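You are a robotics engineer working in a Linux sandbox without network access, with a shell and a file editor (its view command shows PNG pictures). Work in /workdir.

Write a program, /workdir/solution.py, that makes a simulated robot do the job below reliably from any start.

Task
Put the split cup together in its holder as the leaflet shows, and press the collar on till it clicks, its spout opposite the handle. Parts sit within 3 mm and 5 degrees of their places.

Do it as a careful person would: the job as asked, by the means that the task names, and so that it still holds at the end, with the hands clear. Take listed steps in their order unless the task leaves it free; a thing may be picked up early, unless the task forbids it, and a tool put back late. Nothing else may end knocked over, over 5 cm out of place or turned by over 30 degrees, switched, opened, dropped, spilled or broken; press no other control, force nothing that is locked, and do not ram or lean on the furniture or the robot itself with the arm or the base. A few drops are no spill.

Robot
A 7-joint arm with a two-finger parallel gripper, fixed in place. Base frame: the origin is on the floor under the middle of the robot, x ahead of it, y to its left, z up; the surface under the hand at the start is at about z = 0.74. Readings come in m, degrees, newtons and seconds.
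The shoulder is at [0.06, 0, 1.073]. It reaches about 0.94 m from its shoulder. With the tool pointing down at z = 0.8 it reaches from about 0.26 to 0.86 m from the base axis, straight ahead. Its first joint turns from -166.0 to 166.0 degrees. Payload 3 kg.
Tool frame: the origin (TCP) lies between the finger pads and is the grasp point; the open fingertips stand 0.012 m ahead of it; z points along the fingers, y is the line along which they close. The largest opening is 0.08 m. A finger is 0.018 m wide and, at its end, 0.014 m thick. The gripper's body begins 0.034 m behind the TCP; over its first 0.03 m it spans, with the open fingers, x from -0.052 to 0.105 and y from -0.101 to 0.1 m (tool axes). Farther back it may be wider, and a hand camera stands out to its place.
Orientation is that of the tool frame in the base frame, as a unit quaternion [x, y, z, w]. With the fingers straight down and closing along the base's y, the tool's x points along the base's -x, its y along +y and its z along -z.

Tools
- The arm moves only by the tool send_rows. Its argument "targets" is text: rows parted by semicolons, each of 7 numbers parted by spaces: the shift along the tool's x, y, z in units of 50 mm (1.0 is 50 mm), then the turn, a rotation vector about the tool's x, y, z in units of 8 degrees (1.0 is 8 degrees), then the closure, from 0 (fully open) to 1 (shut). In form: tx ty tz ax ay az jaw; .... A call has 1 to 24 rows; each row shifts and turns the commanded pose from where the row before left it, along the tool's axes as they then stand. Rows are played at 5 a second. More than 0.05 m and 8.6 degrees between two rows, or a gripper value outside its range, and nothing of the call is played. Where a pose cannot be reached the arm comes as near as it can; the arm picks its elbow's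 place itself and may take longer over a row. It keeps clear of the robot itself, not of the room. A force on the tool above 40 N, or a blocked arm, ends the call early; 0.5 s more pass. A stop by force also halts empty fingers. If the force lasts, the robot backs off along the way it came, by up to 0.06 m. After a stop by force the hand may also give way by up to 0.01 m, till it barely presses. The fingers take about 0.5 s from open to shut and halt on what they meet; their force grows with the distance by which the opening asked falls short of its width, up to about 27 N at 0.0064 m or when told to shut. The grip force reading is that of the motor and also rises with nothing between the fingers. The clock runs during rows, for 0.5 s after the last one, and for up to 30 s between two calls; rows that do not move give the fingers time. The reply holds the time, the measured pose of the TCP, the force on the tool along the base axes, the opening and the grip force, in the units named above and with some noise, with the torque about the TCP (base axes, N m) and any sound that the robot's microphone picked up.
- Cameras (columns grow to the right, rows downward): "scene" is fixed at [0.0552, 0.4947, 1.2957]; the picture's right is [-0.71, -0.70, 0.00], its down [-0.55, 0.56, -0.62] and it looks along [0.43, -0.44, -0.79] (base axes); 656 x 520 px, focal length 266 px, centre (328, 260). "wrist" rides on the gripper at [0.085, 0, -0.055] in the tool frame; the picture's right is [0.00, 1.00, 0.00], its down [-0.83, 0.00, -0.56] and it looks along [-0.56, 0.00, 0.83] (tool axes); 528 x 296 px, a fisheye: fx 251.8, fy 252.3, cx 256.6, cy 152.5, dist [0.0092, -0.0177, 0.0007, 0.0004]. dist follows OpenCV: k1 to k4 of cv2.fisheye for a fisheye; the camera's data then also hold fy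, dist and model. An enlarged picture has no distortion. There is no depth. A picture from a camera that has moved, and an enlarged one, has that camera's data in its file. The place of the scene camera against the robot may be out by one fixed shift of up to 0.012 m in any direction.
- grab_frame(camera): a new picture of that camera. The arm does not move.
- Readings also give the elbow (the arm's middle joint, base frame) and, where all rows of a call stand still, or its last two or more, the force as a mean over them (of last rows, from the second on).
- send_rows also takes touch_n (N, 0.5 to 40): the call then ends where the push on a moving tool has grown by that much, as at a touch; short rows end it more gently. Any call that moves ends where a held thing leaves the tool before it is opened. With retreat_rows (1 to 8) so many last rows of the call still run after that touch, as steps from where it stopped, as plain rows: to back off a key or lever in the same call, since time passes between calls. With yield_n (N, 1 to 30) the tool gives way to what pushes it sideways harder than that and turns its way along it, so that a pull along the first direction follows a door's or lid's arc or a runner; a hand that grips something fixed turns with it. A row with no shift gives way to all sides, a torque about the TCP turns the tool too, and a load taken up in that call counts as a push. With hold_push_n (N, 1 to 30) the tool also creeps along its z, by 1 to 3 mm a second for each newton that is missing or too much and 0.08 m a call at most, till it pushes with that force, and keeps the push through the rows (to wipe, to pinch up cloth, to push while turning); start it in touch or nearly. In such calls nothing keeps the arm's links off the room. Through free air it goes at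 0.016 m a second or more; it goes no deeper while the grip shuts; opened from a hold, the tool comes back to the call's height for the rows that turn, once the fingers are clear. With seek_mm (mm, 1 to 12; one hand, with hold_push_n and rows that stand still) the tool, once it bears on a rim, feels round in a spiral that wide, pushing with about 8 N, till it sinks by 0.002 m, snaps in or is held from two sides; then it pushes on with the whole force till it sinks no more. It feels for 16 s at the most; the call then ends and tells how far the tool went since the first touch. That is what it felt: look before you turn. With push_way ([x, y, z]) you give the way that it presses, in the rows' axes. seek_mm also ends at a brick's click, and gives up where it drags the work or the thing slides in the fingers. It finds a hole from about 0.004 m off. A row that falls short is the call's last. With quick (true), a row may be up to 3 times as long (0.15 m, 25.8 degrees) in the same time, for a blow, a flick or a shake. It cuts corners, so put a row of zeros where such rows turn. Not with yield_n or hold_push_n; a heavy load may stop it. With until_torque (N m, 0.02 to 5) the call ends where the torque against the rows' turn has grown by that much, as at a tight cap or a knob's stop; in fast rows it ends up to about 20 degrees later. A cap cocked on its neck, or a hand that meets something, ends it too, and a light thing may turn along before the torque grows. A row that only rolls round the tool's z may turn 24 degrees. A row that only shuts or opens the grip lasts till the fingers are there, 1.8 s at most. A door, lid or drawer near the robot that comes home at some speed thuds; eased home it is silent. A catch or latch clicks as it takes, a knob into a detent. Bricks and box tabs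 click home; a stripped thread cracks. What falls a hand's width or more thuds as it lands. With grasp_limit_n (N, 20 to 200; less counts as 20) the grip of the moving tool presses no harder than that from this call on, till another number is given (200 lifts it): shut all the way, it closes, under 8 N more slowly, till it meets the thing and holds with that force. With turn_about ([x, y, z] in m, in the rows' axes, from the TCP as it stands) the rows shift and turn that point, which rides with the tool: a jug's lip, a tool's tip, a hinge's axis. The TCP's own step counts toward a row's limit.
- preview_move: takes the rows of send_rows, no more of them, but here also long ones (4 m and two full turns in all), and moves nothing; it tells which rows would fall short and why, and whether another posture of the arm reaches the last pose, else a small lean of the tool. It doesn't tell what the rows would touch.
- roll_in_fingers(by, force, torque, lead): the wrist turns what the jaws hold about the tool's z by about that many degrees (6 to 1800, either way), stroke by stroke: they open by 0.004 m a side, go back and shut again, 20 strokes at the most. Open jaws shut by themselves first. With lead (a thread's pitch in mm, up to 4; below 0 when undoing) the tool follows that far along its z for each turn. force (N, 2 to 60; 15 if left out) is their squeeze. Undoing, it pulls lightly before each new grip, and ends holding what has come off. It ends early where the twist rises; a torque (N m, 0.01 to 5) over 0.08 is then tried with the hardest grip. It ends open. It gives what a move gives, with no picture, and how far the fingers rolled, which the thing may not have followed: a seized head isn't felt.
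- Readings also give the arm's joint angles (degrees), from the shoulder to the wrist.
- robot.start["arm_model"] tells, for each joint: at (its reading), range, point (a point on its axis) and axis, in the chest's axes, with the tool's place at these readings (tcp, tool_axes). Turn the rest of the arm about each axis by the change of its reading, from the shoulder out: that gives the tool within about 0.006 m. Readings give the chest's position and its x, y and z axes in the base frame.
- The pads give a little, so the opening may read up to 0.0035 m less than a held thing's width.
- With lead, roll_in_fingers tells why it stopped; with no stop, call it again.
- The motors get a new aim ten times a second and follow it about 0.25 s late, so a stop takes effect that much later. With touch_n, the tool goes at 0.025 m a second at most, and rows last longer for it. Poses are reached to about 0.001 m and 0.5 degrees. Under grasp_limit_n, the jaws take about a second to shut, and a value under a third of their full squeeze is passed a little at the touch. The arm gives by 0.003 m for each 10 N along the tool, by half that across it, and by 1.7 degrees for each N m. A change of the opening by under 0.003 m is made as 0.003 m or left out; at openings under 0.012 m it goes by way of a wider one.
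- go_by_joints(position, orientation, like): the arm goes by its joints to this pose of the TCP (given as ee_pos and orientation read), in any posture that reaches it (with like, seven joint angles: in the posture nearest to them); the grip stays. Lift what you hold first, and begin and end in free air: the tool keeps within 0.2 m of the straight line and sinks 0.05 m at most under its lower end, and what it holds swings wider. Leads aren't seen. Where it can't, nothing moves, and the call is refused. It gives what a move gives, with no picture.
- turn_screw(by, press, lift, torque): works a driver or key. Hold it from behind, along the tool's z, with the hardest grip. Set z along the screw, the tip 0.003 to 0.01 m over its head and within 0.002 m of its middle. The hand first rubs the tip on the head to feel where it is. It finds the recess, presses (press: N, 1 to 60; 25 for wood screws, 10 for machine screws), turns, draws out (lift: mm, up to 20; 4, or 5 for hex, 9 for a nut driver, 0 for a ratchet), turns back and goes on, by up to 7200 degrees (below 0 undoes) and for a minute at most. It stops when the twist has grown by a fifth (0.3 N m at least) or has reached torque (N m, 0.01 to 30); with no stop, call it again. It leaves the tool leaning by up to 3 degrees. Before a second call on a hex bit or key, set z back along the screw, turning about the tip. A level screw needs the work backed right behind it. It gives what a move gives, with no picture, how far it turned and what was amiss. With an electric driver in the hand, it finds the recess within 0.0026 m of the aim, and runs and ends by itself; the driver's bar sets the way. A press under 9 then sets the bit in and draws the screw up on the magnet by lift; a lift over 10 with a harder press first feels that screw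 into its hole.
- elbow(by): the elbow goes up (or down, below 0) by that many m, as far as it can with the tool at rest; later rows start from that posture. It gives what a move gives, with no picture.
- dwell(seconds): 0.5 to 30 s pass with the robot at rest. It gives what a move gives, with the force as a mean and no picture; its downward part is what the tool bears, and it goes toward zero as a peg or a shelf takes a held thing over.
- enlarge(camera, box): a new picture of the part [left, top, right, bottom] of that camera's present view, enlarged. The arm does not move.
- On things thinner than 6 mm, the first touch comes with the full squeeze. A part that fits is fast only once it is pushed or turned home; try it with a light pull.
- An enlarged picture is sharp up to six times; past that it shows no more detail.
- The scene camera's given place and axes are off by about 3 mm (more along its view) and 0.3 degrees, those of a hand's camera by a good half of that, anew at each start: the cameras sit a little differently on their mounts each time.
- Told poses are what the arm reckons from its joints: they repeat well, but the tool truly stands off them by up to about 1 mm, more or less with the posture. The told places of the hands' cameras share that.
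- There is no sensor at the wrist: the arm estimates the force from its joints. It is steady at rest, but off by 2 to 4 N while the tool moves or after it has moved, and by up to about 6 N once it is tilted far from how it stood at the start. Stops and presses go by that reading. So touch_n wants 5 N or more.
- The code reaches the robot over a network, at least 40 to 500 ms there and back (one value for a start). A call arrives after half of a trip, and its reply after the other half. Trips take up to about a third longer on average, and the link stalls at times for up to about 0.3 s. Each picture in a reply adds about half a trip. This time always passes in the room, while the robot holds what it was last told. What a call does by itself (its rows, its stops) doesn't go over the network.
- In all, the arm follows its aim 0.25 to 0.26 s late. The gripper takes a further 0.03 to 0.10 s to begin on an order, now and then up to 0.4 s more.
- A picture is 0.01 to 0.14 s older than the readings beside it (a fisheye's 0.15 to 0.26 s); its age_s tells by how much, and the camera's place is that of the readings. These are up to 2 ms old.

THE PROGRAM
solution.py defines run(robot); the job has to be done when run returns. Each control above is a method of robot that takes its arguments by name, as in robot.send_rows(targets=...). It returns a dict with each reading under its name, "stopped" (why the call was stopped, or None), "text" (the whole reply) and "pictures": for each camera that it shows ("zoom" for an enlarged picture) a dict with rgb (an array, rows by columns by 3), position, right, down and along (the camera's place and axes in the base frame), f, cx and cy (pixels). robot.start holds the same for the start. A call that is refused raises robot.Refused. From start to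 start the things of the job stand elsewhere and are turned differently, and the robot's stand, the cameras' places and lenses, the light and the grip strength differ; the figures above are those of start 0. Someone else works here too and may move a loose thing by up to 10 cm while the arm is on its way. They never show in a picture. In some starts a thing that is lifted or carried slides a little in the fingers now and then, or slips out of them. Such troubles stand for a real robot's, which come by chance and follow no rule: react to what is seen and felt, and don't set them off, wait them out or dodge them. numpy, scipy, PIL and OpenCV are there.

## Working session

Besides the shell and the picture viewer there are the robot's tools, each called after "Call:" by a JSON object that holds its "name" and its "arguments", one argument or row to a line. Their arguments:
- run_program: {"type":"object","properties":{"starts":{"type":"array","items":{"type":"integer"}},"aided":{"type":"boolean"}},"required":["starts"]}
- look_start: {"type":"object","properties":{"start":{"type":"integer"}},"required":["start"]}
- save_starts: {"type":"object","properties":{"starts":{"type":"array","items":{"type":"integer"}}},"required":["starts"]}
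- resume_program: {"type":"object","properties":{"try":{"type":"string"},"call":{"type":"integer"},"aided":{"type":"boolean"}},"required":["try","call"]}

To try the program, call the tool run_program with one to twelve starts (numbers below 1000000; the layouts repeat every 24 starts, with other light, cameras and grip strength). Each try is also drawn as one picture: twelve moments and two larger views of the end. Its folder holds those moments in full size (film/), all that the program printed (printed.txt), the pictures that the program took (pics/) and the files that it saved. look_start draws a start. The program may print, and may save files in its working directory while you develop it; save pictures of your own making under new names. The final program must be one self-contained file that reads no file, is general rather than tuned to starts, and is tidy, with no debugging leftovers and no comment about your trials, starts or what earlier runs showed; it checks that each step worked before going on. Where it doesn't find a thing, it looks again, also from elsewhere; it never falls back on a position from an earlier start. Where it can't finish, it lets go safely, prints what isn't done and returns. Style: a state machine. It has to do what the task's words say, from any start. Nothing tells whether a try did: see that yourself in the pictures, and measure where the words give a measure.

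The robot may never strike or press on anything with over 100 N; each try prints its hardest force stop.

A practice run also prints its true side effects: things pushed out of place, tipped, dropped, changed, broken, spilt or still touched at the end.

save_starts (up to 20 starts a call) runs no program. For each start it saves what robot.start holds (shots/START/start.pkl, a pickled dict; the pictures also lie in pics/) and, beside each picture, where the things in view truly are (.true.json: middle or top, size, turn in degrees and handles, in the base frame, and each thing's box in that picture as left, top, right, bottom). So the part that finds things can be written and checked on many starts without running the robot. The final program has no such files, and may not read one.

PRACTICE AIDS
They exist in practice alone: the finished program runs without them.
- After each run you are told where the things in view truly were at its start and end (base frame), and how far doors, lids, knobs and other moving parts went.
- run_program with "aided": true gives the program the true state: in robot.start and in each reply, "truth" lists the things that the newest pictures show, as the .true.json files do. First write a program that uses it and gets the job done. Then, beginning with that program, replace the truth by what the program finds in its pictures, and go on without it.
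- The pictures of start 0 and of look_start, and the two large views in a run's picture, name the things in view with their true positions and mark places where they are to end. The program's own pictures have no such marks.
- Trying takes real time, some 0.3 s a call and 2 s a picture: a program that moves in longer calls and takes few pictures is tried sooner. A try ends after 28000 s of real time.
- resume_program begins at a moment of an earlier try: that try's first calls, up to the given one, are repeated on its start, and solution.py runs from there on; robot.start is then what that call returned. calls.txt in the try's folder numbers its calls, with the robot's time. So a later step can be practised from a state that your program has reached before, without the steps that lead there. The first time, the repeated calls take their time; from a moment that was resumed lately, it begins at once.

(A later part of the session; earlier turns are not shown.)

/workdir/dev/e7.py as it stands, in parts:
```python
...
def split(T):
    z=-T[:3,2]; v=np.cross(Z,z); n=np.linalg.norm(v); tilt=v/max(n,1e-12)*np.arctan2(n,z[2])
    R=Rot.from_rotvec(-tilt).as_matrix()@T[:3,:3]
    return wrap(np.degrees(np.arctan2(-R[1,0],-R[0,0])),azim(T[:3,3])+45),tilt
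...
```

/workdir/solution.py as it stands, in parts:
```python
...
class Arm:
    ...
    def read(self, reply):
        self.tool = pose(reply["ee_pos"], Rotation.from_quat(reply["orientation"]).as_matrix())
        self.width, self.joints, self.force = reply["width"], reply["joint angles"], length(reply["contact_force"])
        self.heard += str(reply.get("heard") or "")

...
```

```bash
cd /workdir && cat dev/build.sh && dev/build.sh final && wc solution.py && awk 'length>120' solution.py | head && grep -n "open(\|pickle\|np.load\|imread\|imwrite\|truth" solution.py | head -20; python3 -m pyflakes solution.py 2>&1 | head
```

```text
#!/bin/sh
# dev/build.sh [final]
cd /workdir; cat src/*.py > solution.py
[ "$1" = final ] || cat dev/tail.py >> solution.py
python3 -c "import solution" && rm -rf __pycache__; wc -l solution.py
1886 solution.py
 1886 11482 94129 solution.py
python3.13: No module named pyflakes
```

```bash
cd /workdir && wc -l src/*.py && diff -r src src_v13 && echo same
```

```text
  155 src/a_geometry.py
  213 src/b_view.py
  193 src/c_find.py
  202 src/d_arm.py
  334 src/e_parts.py
  789 src/f_job.py
 1886 total
same
```

```bash
cd /workdir && cp solution.py tmp/final_131.py && md5sum solution.py && python3 - <<'E'
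import ast,re,collections
s=open('solution.py').read()
t=ast.parse(s)
defs=[]
for n in ast.walk(t):
    if isinstance(n,(ast.FunctionDef,ast.ClassDef)): defs.append(n.name)
for n in t.body:
    if isinstance(n,ast.Assign):
        for x in ast.walk(n):
            if isinstance(x,ast.Name) and isinstance(x.ctx,ast.Store): defs.append(x.id)
    if isinstance(n,(ast.Import,ast.ImportFrom)):
        for a in n.names: defs.append((a.asname or a.name).split('.')[0])
for d in sorted(set(defs)):
    if len(re.findall(r'\b'+re.escape(d)+r'\b',s))<2: print('unused',d)
print([l for l in s.splitlines() if 'print(' in l])
E
```

```text
40be297236258c2d014c740c9e782096  solution.py
['        print("Done: the dividers and the handle are in their seats, and the collar has clicked.")', '        print("Not done:", ", ".join(part.name for part in self.todo))']
```

Call:
{"name": "run_program", "arguments": {
  "starts": [509,510,511,512,513,514,515,516,517,518,519,520]
}}

```text
start 509: the program ran to its end; ended at 315 s after 195 calls; force stops 0; side effects: none; picture: runs/131_start509/film.png
truly, at the start (base frame, m): short divider middle [0.003, 0.524, 0.775], turned 0.0 degrees; medium divider middle [0.003, 0.428, 0.775], turned 0.0 degrees; long divider middle [0.004, 0.556, 0.775], turned 0.0 degrees; medium divider middle [0.003, 0.492, 0.775], turned 0.0 degrees; short divider middle [0.003, 0.46, 0.775], turned 0.0 degrees; slide-in handle middle [0.198, 0.479, 0.756], turned 177.0 degrees; spout collar middle [0.36, 0.595, 0.752], turned 44.0 degrees; split cup body middle [0.159, 0.587, 0.777], turned 0.0 degrees
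truly, at the end (base frame, m): short divider middle [0.155, 0.621, 0.779], turned 179.0 degrees; medium divider middle [0.154, 0.605, 0.779], turned 0.0 degrees; long divider middle [0.155, 0.588, 0.779], turned 0.0 degrees; medium divider middle [0.156, 0.571, 0.779], turned 180.0 degrees; short divider middle [0.156, 0.554, 0.779], turned 0.0 degrees; slide-in handle middle [0.232, 0.588, 0.782], turned 0.0 degrees; spout collar middle [0.151, 0.588, 0.812], turned -1.0 degrees; split cup body middle [0.159, 0.588, 0.777], turned 0.0 degrees; slotted block middle [0.003, 0.492, 0.751], turned 0.0 degrees; split cup leaflet middle [0.158, 0.872, 0.873], turned -9.0 degrees
Done: the dividers and the handle are in their seats, and the collar has clicked.

start 510: the program ran to its end; ended at 436 s after 212 calls; force stops 0; side effects: none; picture: runs/131_start510/film.png
truly, at the start (base frame, m): short divider middle [0.499, 0.544, 0.775], turned -38.0 degrees; medium divider middle [0.44, 0.469, 0.775], turned -38.0 degrees; long divider middle [0.519, 0.569, 0.775], turned -38.0 degrees; medium divider middle [0.479, 0.519, 0.775], turned -38.0 degrees; short divider middle [0.459, 0.494, 0.775], turned -38.0 degrees; slide-in handle middle [0.738, 0.199, 0.756], turned -117.0 degrees; spout collar middle [0.801, 0.318, 0.752], turned -158.0 degrees; slotted block middle [0.479, 0.519, 0.751], turned -38.0 degrees
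truly, at the end (base frame, m): short divider middle [0.643, 0.423, 0.779], turned 135.0 degrees; medium divider middle [0.678, 0.459, 0.779], turned 135.0 degrees; long divider middle [0.667, 0.447, 0.779], turned 135.0 degrees; medium divider middle [0.655, 0.435, 0.779], turned 135.0 degrees; short divider middle [0.69, 0.471, 0.779], turned 135.0 degrees; slide-in handle middle [0.721, 0.393, 0.782], turned -45.0 degrees; spout collar middle [0.664, 0.45, 0.812], turned -45.0 degrees; split cup body middle [0.67, 0.444, 0.777], turned -45.0 degrees; slotted block middle [0.48, 0.519, 0.751], turned -39.0 degrees; split cup leaflet middle [0.867, 0.635, 0.873], turned -45.0 degrees
Done: the dividers and the handle are in their seats, and the collar has clicked.

start 511: the program ran to its end; ended at 317 s after 208 calls; force stops 0; side effects: none; picture: runs/131_start511/film.png
truly, at the start (base frame, m): short divider middle [0.466, 0.462, 0.775], turned -80.0 degrees; medium divider middle [0.372, 0.445, 0.775], turned -80.0 degrees; long divider middle [0.498, 0.468, 0.775], turned -80.0 degrees; medium divider middle [0.435, 0.457, 0.775], turned -80.0 degrees; short divider middle [0.403, 0.451, 0.775], turned -80.0 degrees; slide-in handle middle [0.419, 0.151, 0.756], turned -106.0 degrees; spout collar middle [0.586, 0.122, 0.752], turned 61.0 degrees; pouring strainer middle [0.129, 0.475, 0.757], turned -45.0 degrees; drip tray middle [0.252, 0.599, 0.747], turned -45.0 degrees; slotted block middle [0.435, 0.457, 0.751], turned -80.0 degrees
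truly, at the end (base frame, m): short divider middle [0.549, 0.33, 0.779], turned -44.0 degrees; medium divider middle [0.537, 0.318, 0.779], turned -44.0 degrees; long divider middle [0.526, 0.306, 0.779], turned -44.0 degrees; medium divider middle [0.513, 0.293, 0.779], turned -44.0 degrees; short divider middle [0.501, 0.281, 0.779], turned -44.0 degrees; slide-in handle middle [0.58, 0.252, 0.782], turned -44.0 degrees; spout collar middle [0.522, 0.308, 0.812], turned -45.0 degrees; split cup body middle [0.528, 0.303, 0.777], turned -44.0 degrees; slotted block middle [0.436, 0.457, 0.751], turned -80.0 degrees; split cup leaflet middle [0.713, 0.512, 0.873], turned -54.0 degrees
Done: the dividers and the handle are in their seats, and the collar has clicked.

start 512: the program ran to its end; ended at 358 s after 223 calls; force stops 0; side effects: none; picture: runs/131_start512/film.png
truly, at the start (base frame, m): short divider middle [-0.009, 0.803, 0.775], turned -4.0 degrees; medium divider middle [-0.017, 0.707, 0.775], turned -4.0 degrees; long divider middle [-0.007, 0.835, 0.775], turned -4.0 degrees; medium divider middle [-0.012, 0.771, 0.775], turned -4.0 degrees; short divider middle [-0.014, 0.739, 0.775], turned -4.0 degrees; slide-in handle middle [0.35, 0.597, 0.756], turned -129.0 degrees; spout collar middle [0.34, 0.723, 0.752], turned -3.0 degrees; pouring strainer middle [-0.245, 0.577, 0.757], turned 0.0 degrees
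truly, at the end (base frame, m): short divider middle [0.155, 0.772, 0.779], turned -1.0 degrees; medium divider middle [0.154, 0.755, 0.779], turned -1.0 degrees; long divider middle [0.154, 0.738, 0.779], turned -1.0 degrees; medium divider middle [0.154, 0.72, 0.779], turned -1.0 degrees; short divider middle [0.153, 0.704, 0.779], turned -1.0 degrees; slide-in handle middle [0.231, 0.736, 0.782], turned -1.0 degrees; spout collar middle [0.15, 0.738, 0.812], turned -1.0 degrees; split cup body middle [0.159, 0.737, 0.777], turned -1.0 degrees; slotted block middle [-0.011, 0.781, 0.751], turned -5.0 degrees; split cup leaflet middle [0.13, 1.007, 0.873], turned 1.0 degrees
Done: the dividers and the handle are in their seats, and the collar has clicked.

start 513: the program ran to its end; ended at 401 s after 209 calls; force stops 0; side effects: none; picture: runs/131_start513/film.png
truly, at the start (base frame, m): short divider middle [0.549, 0.559, 0.775], turned -80.0 degrees; medium divider middle [0.454, 0.542, 0.775], turned -80.0 degrees; long divider middle [0.58, 0.564, 0.775], turned -80.0 degrees; medium divider middle [0.517, 0.553, 0.775], turned -80.0 degrees; short divider middle [0.486, 0.548, 0.775], turned -80.0 degrees; slide-in handle middle [0.495, 0.366, 0.756], turned 91.0 degrees; spout collar middle [0.663, 0.202, 0.752], turned -26.0 degrees
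truly, at the end (base frame, m): short divider middle [0.608, 0.387, 0.779], turned -45.0 degrees; medium divider middle [0.643, 0.423, 0.779], turned -45.0 degrees; long divider middle [0.632, 0.411, 0.779], turned -44.0 degrees; medium divider middle [0.62, 0.399, 0.779], turned -45.0 degrees; short divider middle [0.655, 0.436, 0.779], turned -45.0 degrees; slide-in handle middle [0.686, 0.358, 0.782], turned -45.0 degrees; spout collar middle [0.628, 0.414, 0.812], turned -45.0 degrees; split cup body middle [0.634, 0.409, 0.777], turned -45.0 degrees; slotted block middle [0.517, 0.553, 0.751], turned -80.0 degrees; split cup leaflet middle [0.83, 0.575, 0.873], turned -35.0 degrees
Done: the dividers and the handle are in their seats, and the collar has clicked.

start 514: the program ran to its end; ended at 386 s after 215 calls; force stops 0; side effects: none; picture: runs/131_start514/film.png
truly, at the start (base frame, m): short divider middle [0.092, 0.677, 0.775], turned 3.0 degrees; medium divider middle [0.096, 0.581, 0.775], turned 3.0 degrees; long divider middle [0.09, 0.708, 0.775], turned 3.0 degrees; medium divider middle [0.093, 0.645, 0.775], turned 3.0 degrees; short divider middle [0.095, 0.613, 0.775], turned 3.0 degrees; slide-in handle middle [0.405, 0.606, 0.756], turned -99.0 degrees; spout collar middle [0.437, 0.707, 0.752], turned 180.0 degrees; slotted block middle [0.093, 0.645, 0.751], turned 3.0 degrees
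truly, at the end (base frame, m): short divider middle [0.255, 0.703, 0.779], turned -179.0 degrees; medium divider middle [0.255, 0.755, 0.779], turned -179.0 degrees; long divider middle [0.255, 0.737, 0.779], turned -179.0 degrees; medium divider middle [0.255, 0.72, 0.779], turned -179.0 degrees; short divider middle [0.254, 0.772, 0.779], turned -179.0 degrees; slide-in handle middle [0.332, 0.739, 0.782], turned 1.0 degrees; spout collar middle [0.251, 0.737, 0.812], turned 0.0 degrees; split cup body middle [0.259, 0.737, 0.777], turned 1.0 degrees; split cup leaflet middle [0.226, 0.955, 0.873], turned 12.0 degrees; slotted block middle [0.093, 0.644, 0.751], turned 3.0 degrees
Done: the dividers and the handle are in their seats, and the collar has clicked.

start 515: the program ran to its end; ended at 308 s after 202 calls; force stops 0; side effects: none; picture: runs/131_start515/film.png
truly, at the start (base frame, m): short divider middle [0.345, 0.526, 0.775], turned -10.0 degrees; medium divider middle [0.329, 0.431, 0.775], turned -10.0 degrees; long divider middle [0.351, 0.557, 0.775], turned -10.0 degrees; medium divider middle [0.34, 0.494, 0.775], turned -10.0 degrees; short divider middle [0.335, 0.463, 0.775], turned -10.0 degrees; slide-in handle middle [0.571, 0.271, 0.756], turned -83.0 degrees; spout collar middle [0.688, 0.353, 0.752], turned 135.0 degrees; pouring strainer middle [0.129, 0.617, 0.757], turned -45.0 degrees; slotted block middle [0.34, 0.494, 0.751], turned -10.0 degrees; drip tray middle [0.253, 0.74, 0.747], turned -45.0 degrees; small white canvas middle [0.023, 0.822, 0.748], turned -45.0 degrees
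truly, at the end (base frame, m): short divider middle [0.501, 0.423, 0.779], turned 135.0 degrees; medium divider middle [0.537, 0.459, 0.779], turned 135.0 degrees; long divider middle [0.525, 0.447, 0.779], turned 135.0 degrees; medium divider middle [0.513, 0.435, 0.779], turned 135.0 degrees; short divider middle [0.549, 0.471, 0.779], turned 135.0 degrees; slide-in handle middle [0.579, 0.393, 0.782], turned -45.0 degrees; spout collar middle [0.522, 0.45, 0.812], turned -45.0 degrees; split cup body middle [0.528, 0.444, 0.777], turned -45.0 degrees; slotted block middle [0.34, 0.494, 0.751], turned -10.0 degrees; split cup leaflet middle [0.75, 0.63, 0.873], turned -55.0 degrees
Done: the dividers and the handle are in their seats, and the collar has clicked.

start 516: the program ran to its end; ended at 313 s after 196 calls; force stops 0; side effects: none; picture: runs/131_start516/film.png
truly, at the start (base frame, m): short divider middle [0.118, 0.65, 0.775], turned 2.0 degrees; medium divider middle [0.121, 0.554, 0.775], turned 2.0 degrees; long divider middle [0.117, 0.682, 0.775], turned 2.0 degrees; medium divider middle [0.119, 0.618, 0.775], turned 2.0 degrees; short divider middle [0.12, 0.586, 0.775], turned 2.0 degrees; slide-in handle middle [0.286, 0.488, 0.756], turned 20.0 degrees; spout collar middle [0.442, 0.605, 0.752], turned -4.0 degrees; slotted block middle [0.119, 0.618, 0.751], turned 2.0 degrees; split cup body middle [0.259, 0.637, 0.777], turned 0.0 degrees; pouring strainer middle [-0.145, 0.477, 0.757], turned 0.0 degrees; drip tray middle [-0.145, 0.652, 0.747], turned 0.0 degrees
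truly, at the end (base frame, m): short divider middle [0.254, 0.603, 0.779], turned -180.0 degrees; medium divider middle [0.254, 0.655, 0.779], turned -180.0 degrees; long divider middle [0.255, 0.638, 0.779], turned -180.0 degrees; medium divider middle [0.254, 0.621, 0.779], turned -180.0 degrees; short divider middle [0.254, 0.672, 0.779], turned -180.0 degrees; slide-in handle middle [0.331, 0.638, 0.782], turned 0.0 degrees; spout collar middle [0.251, 0.637, 0.812], turned -1.0 degrees; split cup body middle [0.259, 0.637, 0.777], turned 0.0 degrees; slotted block middle [0.119, 0.619, 0.751], turned 2.0 degrees; split cup leaflet middle [0.225, 0.908, 0.873], turned 13.0 degrees
Done: the dividers and the handle are in their seats, and the collar has clicked.

start 517: the program ran to its end; ended at 308 s after 199 calls; force stops 0; side effects: none; picture: runs/131_start517/film.png
truly, at the start (base frame, m): short divider middle [0.046, 0.707, 0.775], turned -35.0 degrees; medium divider middle [-0.009, 0.629, 0.775], turned -35.0 degrees; long divider middle [0.064, 0.734, 0.775], turned -35.0 degrees; medium divider middle [0.027, 0.681, 0.775], turned -35.0 degrees; short divider middle [0.009, 0.655, 0.775], turned -35.0 degrees; slide-in handle middle [0.373, 0.599, 0.756], turned 9.0 degrees; spout collar middle [0.38, 0.712, 0.752], turned -2.0 degrees
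truly, at the end (base frame, m): short divider middle [0.205, 0.771, 0.779], turned 0.0 degrees; medium divider middle [0.205, 0.754, 0.779], turned 0.0 degrees; long divider middle [0.205, 0.737, 0.779], turned 0.0 degrees; medium divider middle [0.205, 0.72, 0.779], turned 0.0 degrees; short divider middle [0.205, 0.704, 0.779], turned 0.0 degrees; slide-in handle middle [0.282, 0.738, 0.782], turned 0.0 degrees; spout collar middle [0.201, 0.738, 0.812], turned -1.0 degrees; split cup body middle [0.209, 0.738, 0.777], turned 0.0 degrees; slotted block middle [0.027, 0.681, 0.751], turned -35.0 degrees; split cup leaflet middle [0.163, 0.996, 0.873], turned 5.0 degrees
Done: the dividers and the handle are in their seats, and the collar has clicked.

start 518: the program ran to its end; ended at 413 s after 247 calls; force stops 0; side effects: none; picture: runs/131_start518/film.png
truly, at the start (base frame, m): short divider middle [0.413, 0.507, 0.775], turned -35.0 degrees; medium divider middle [0.359, 0.428, 0.775], turned -35.0 degrees; long divider middle [0.432, 0.533, 0.775], turned -35.0 degrees; medium divider middle [0.395, 0.481, 0.775], turned -35.0 degrees; short divider middle [0.377, 0.454, 0.775], turned -35.0 degrees; slide-in handle middle [0.341, 0.303, 0.756], turned -21.0 degrees; spout collar middle [0.614, 0.205, 0.752], turned 178.0 degrees; pouring strainer middle [0.129, 0.546, 0.757], turned -45.0 degrees; slotted block middle [0.395, 0.481, 0.751], turned -35.0 degrees
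truly, at the end (base frame, m): short divider middle [0.549, 0.401, 0.779], turned 135.0 degrees; medium divider middle [0.537, 0.388, 0.779], turned 136.0 degrees; long divider middle [0.525, 0.376, 0.779], turned 135.0 degrees; medium divider middle [0.513, 0.364, 0.779], turned 135.0 degrees; short divider middle [0.502, 0.352, 0.779], turned 135.0 degrees; slide-in handle middle [0.58, 0.323, 0.782], turned -45.0 degrees; spout collar middle [0.522, 0.379, 0.812], turned -45.0 degrees; split cup body middle [0.528, 0.374, 0.777], turned -45.0 degrees; slotted block middle [0.396, 0.481, 0.751], turned -34.0 degrees; split cup leaflet middle [0.703, 0.573, 0.873], turned -50.0 degrees
Done: the dividers and the handle are in their seats, and the collar has clicked.

start 519: the program ran to its end; ended at 366 s after 205 calls; force stops 0; side effects: none; picture: runs/131_start519/film.png
truly, at the start (base frame, m): short divider middle [0.532, 0.596, 0.775], turned -8.0 degrees; medium divider middle [0.52, 0.5, 0.775], turned -8.0 degrees; long divider middle [0.536, 0.627, 0.775], turned -8.0 degrees; medium divider middle [0.528, 0.564, 0.775], turned -8.0 degrees; short divider middle [0.524, 0.532, 0.775], turned -8.0 degrees; slide-in handle middle [0.705, 0.483, 0.756], turned 159.0 degrees; spout collar middle [0.681, 0.2, 0.752], turned -39.0 degrees; pouring strainer middle [0.235, 0.581, 0.757], turned -45.0 degrees; drip tray middle [0.359, 0.705, 0.747], turned -45.0 degrees; small white canvas middle [0.129, 0.786, 0.748], turned -45.0 degrees; slotted block middle [0.528, 0.564, 0.751], turned -8.0 degrees
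truly, at the end (base frame, m): short divider middle [0.655, 0.436, 0.779], turned 134.0 degrees; medium divider middle [0.643, 0.424, 0.779], turned 135.0 degrees; long divider middle [0.631, 0.412, 0.779], turned 134.0 degrees; medium divider middle [0.619, 0.4, 0.779], turned 134.0 degrees; short divider middle [0.607, 0.388, 0.779], turned 134.0 degrees; slide-in handle middle [0.685, 0.357, 0.782], turned -46.0 degrees; spout collar middle [0.628, 0.415, 0.812], turned -46.0 degrees; split cup body middle [0.634, 0.409, 0.777], turned -46.0 degrees; slotted block middle [0.528, 0.564, 0.751], turned -7.0 degrees; split cup leaflet middle [0.828, 0.57, 0.873], turned -43.0 degrees
Done: the dividers and the handle are in their seats, and the collar has clicked.

start 520: the program ran to its end; ended at 302 s after 195 calls; force stops 0; side effects: none; picture: runs/131_start520/film.png
truly, at the start (base frame, m): short divider middle [0.797, 0.129, 0.775], turned -96.0 degrees; medium divider middle [0.702, 0.139, 0.775], turned -96.0 degrees; long divider middle [0.829, 0.125, 0.775], turned -96.0 degrees; medium divider middle [0.765, 0.132, 0.775], turned -96.0 degrees; short divider middle [0.733, 0.135, 0.775], turned -96.0 degrees; slide-in handle middle [0.603, 0.112, 0.756], turned 52.0 degrees; spout collar middle [0.883, -0.226, 0.752], turned 66.0 degrees; pouring strainer middle [0.627, 0.345, 0.757], turned -90.0 degrees
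truly, at the end (base frame, m): short divider middle [0.821, -0.053, 0.779], turned -89.0 degrees; medium divider middle [0.805, -0.054, 0.779], turned -89.0 degrees; long divider middle [0.788, -0.055, 0.779], turned -89.0 degrees; medium divider middle [0.771, -0.055, 0.779], turned -89.0 degrees; short divider middle [0.753, -0.056, 0.779], turned -89.0 degrees; slide-in handle middle [0.79, -0.132, 0.782], turned -89.0 degrees; spout collar middle [0.787, -0.051, 0.812], turned -88.0 degrees; split cup body middle [0.788, -0.059, 0.777], turned -89.0 degrees; slotted block middle [0.765, 0.132, 0.751], turned -96.0 degrees; split cup leaflet middle [1.085, -0.062, 0.873], turned -93.0 degrees
Done: the dividers and the handle are in their seats, and the collar has clicked.
```

```bash
cd /workdir && grep -n "TRUE" -A8 tmp/s30.py | head -30; ls runs/131_start512; cat runs/131_start512/printed.txt; head -20 runs/131_start518/calls.txt
```

```text
2:TRUE={13:(.163,.996,5),14:(.703,.573,-50),15:(.828,.571,-43),16:(1.085,-.062,-93),17:(.717,.67,-46),18:(.807,.531,-39),19:(.71,.588,-38),20:(.172,.963,14),21:(.675,.604,-53),22:(.744,.549,-31),23:(.184,.934,-5),0:(.648,.547,-39),1:(.215,1.03,15),2:(.852,.645,-62),3:(.713,.598,-41),4:(.19,.961,8),5:(.158,.872,-9),6:(.867,.635,-45),7:(.713,.512,-54),8:(.13,1.007,1),9:(.83,.575,-35),10:(.226,.955,12),11:(.75,.63,-55),12:(.225,.908,13)}
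3-def feet(view,cup):
4-    ahead=heading(azimuth(cup)); side=np.cross(UP,ahead)
5-    table=cup*(1,1,0)+TABLE_Z*UP+np.arange(-0.28,0.285,0.01)[:,None,None]*side+np.arange(0.06,0.33,0.003)[:,None]*ahead
6-    view=view.without(CUP_BODY,pose(cup))
7-    px=view.project(table); wood=sample(view.likeness(BARE_WOOD),px)*view.shows(px); v=sample(view.hsv[...,2],px)
8-    paper=sample(view.likeness(GREY),px)*view.shows(px)*(v>0.8*np.median(v[wood>.5]))
9-    edge=np.minimum(cv2.blur(np.float32(wood),(4,1))[:,:-6],cv2.blur(np.float32(paper),(4,1))[:,6:])
10-    return np.array([row[3+np.argmax(e)] for row,e in zip(table,edge) if e.max()>.6]).reshape(-1,3)
--
17:    v=getview(run,S[-1]); cup=G[0]['cup'][:3,3]; f=feet(v,cup); x,y,a=TRUE[k%24]
18-    loc=place(inverse(pose((x,y,0),turn(z=a))),f); loc[:,1]+=.093
19-    im=pic(run,S[-1])['rgb']
20-    for p in v.project(f): cv2.circle(im,tuple(int(q) for q in p),2,(255,0,0),-1)
21-    cv2.putText(im,run[5:],(4,18),0,.6,(255,0,0),2)
22-    return run,loc,im
23-if __name__=='__main__':
24-    runs=sorted(r[:-8] for r in glob.glob('runs/09[289]*/log.pkl')+glob.glob('runs/100*/log.pkl')+glob.glob('runs/08[23]*/log.pkl'))
25-    with Pool() as p: R=[r for r in p.map(one,runs,1) if r]
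calls.txt
film
film.png
pics
printed.txt
solution.py
Done: the dividers and the handle are in their seats, and the collar has clicked.
1 3.2 s send_rows
2 4.9 s go_by_joints
3 5.0 s grab_frame
4 6.3 s send_rows
5 6.4 s grab_frame
6 6.6 s grab_frame
7 8.8 s send_rows
8 8.9 s enlarge
9 12.5 s send_rows
10 12.6 s enlarge
11 18.2 s send_rows
12 19.4 s send_rows
13 19.5 s enlarge
14 20.8 s send_rows
15 20.9 s enlarge
16 25.6 s send_rows
17 25.7 s grab_frame
18 29.0 s send_rows
19 29.1 s enlarge
20 31.7 s send_rows
```

View /workdir/runs/131_start518/film.png

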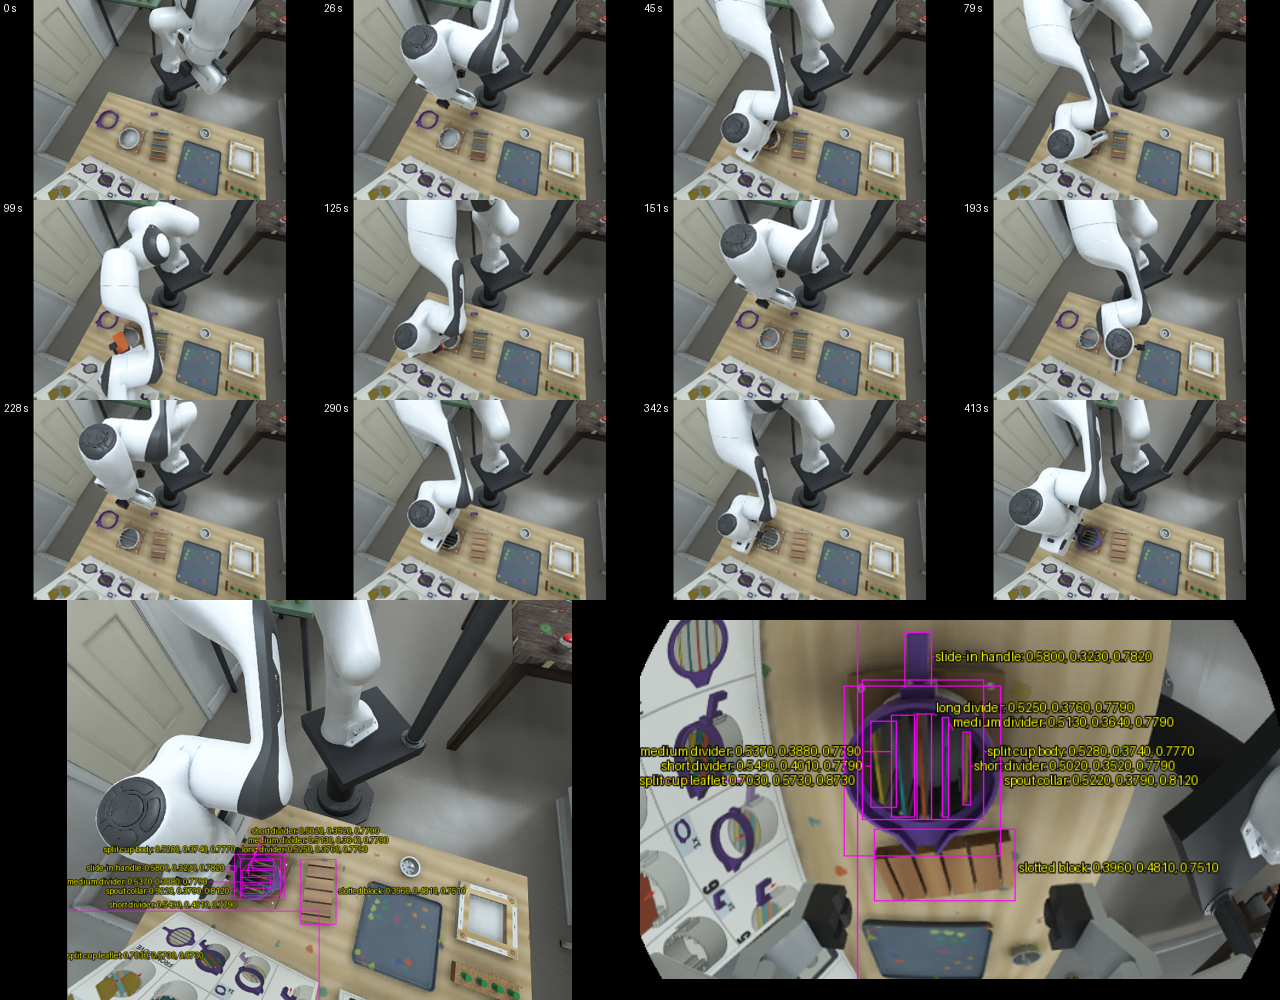

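```bash
cd /workdir && cat dev/sheet.py; ls runs/131_start518/pics | grep -v json | tr '\n' ' '; echo; sed -n 20,100p runs/131_start518/calls.txt | tr '\n' ';'
```

```text
import sys,glob,os
from PIL import Image, ImageDraw
run,lo,hi=sys.argv[1],int(sys.argv[2]),int(sys.argv[3]); W=int(sys.argv[4]) if len(sys.argv)>4 else 200; kind=sys.argv[5] if len(sys.argv)>5 else 'zoom'
fs=sorted(glob.glob(f'runs/{run}/pics/*.png'))
sel=[f for f in fs if lo<=int(os.path.basename(f)[:3])<=hi and kind in f]
cols=1600//W; H=W if kind=='zoom' else W*9//16
im=Image.new('RGB',(cols*W,((len(sel)+cols-1)//cols)*H))
for i,f in enumerate(sel):
    a=Image.open(f).convert('RGB'); a.thumbnail((W,H)); im.paste(a,((i%cols)*W,(i//cols)*H))
    ImageDraw.Draw(im).text(((i%cols)*W+2,(i//cols)*H+2),os.path.basename(f)[:3],fill=(255,0,0))
im.save('tmp/sheet.png'); print(len(sel))
000_scene.png 000_wrist.png 003_wrist.png 006_wrist.png 007_wrist.png 009_zoom.png 012_zoom.png 016_zoom.png 018_zoom.png 021_wrist.png 023_zoom.png 028_zoom.png 032_zoom.png 036_zoom.png 039_wrist.png 041_zoom.png 044_zoom.png 046_zoom.png 084_zoom.png 087_zoom.png 090_zoom.png 091_zoom.png 101_zoom.png 104_wrist.png 106_zoom.png 111_zoom.png 114_zoom.png 118_zoom.png 119_zoom.png 129_zoom.png 131_wrist.png 134_zoom.png 138_zoom.png 142_zoom.png 145_zoom.png 146_zoom.png 156_zoom.png 160_wrist.png 162_zoom.png 167_zoom.png 170_zoom.png 173_zoom.png 174_zoom.png 184_zoom.png 186_wrist.png 189_zoom.png 193_zoom.png 196_zoom.png 200_zoom.png 201_zoom.png 210_zoom.png 213_wrist.png 215_zoom.png 219_zoom.png 223_zoom.png 225_zoom.png 226_zoom.png 244_zoom.png 246_wrist.png 248_zoom.png 253_zoom.png 256_zoom.png 258_zoom.png 259_zoom.png 272_zoom.png 274_zoom.png 284_zoom.png 
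20 31.7 s send_rows;21 35.2 s send_rows;22 36.4 s send_rows;23 36.5 s enlarge;24 38.2 s send_rows;25 39.6 s send_rows;26 39.7 s enlarge;27 45.1 s send_rows;28 46.4 s send_rows;29 46.5 s enlarge;30 51.3 s send_rows;31 51.4 s grab_frame;32 54.9 s send_rows;33 55.0 s enlarge;34 58.5 s send_rows;35 58.6 s enlarge;36 62.5 s send_rows;37 62.6 s enlarge;38 73.8 s preview_move;39 76.2 s send_rows;40 79.0 s send_rows;41 83.6 s send_rows;42 84.6 s send_rows;43 85.8 s send_rows;44 87.8 s send_rows;45 89.2 s send_rows;46 91.2 s send_rows;47 94.8 s send_rows;48 98.7 s send_rows;49 99.7 s send_rows;50 100.9 s send_rows;51 102.1 s send_rows;52 103.1 s send_rows;53 103.2 s preview_move;54 103.3 s preview_move;55 104.3 s send_rows;56 106.7 s send_rows;57 111.3 s send_rows;58 112.5 s send_rows;59 116.3 s send_rows;60 118.5 s send_rows;61 120.3 s elbow;62 123.9 s send_rows;63 125.1 s send_rows;64 126.3 s send_rows;65 127.5 s send_rows;66 127.7 s enlarge;67 129.4 s send_rows;68 130.4 s send_rows;69 130.5 s enlarge;70 132.9 s send_rows;71 133.0 s enlarge;72 133.2 s enlarge;73 134.3 s send_rows;74 136.9 s send_rows;75 139.9 s send_rows;76 141.1 s send_rows;77 142.1 s send_rows;78 143.2 s send_rows;79 144.4 s send_rows;80 145.6 s send_rows;81 145.7 s enlarge;82 150.6 s send_rows;83 150.7 s grab_frame;84 154.2 s send_rows;85 154.3 s enlarge;86 157.2 s send_rows;87 160.6 s send_rows;88 161.8 s send_rows;89 161.9 s enlarge;90 163.6 s send_rows;91 165.0 s send_rows;92 165.2 s enlarge;93 170.7 s send_rows;94 171.7 s send_rows;95 171.8 s enlarge;96 172.0 s enlarge;97 173.2 s send_rows;98 175.8 s send_rows;99 178.6 s send_rows;100 179.6 s send_rows;
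```

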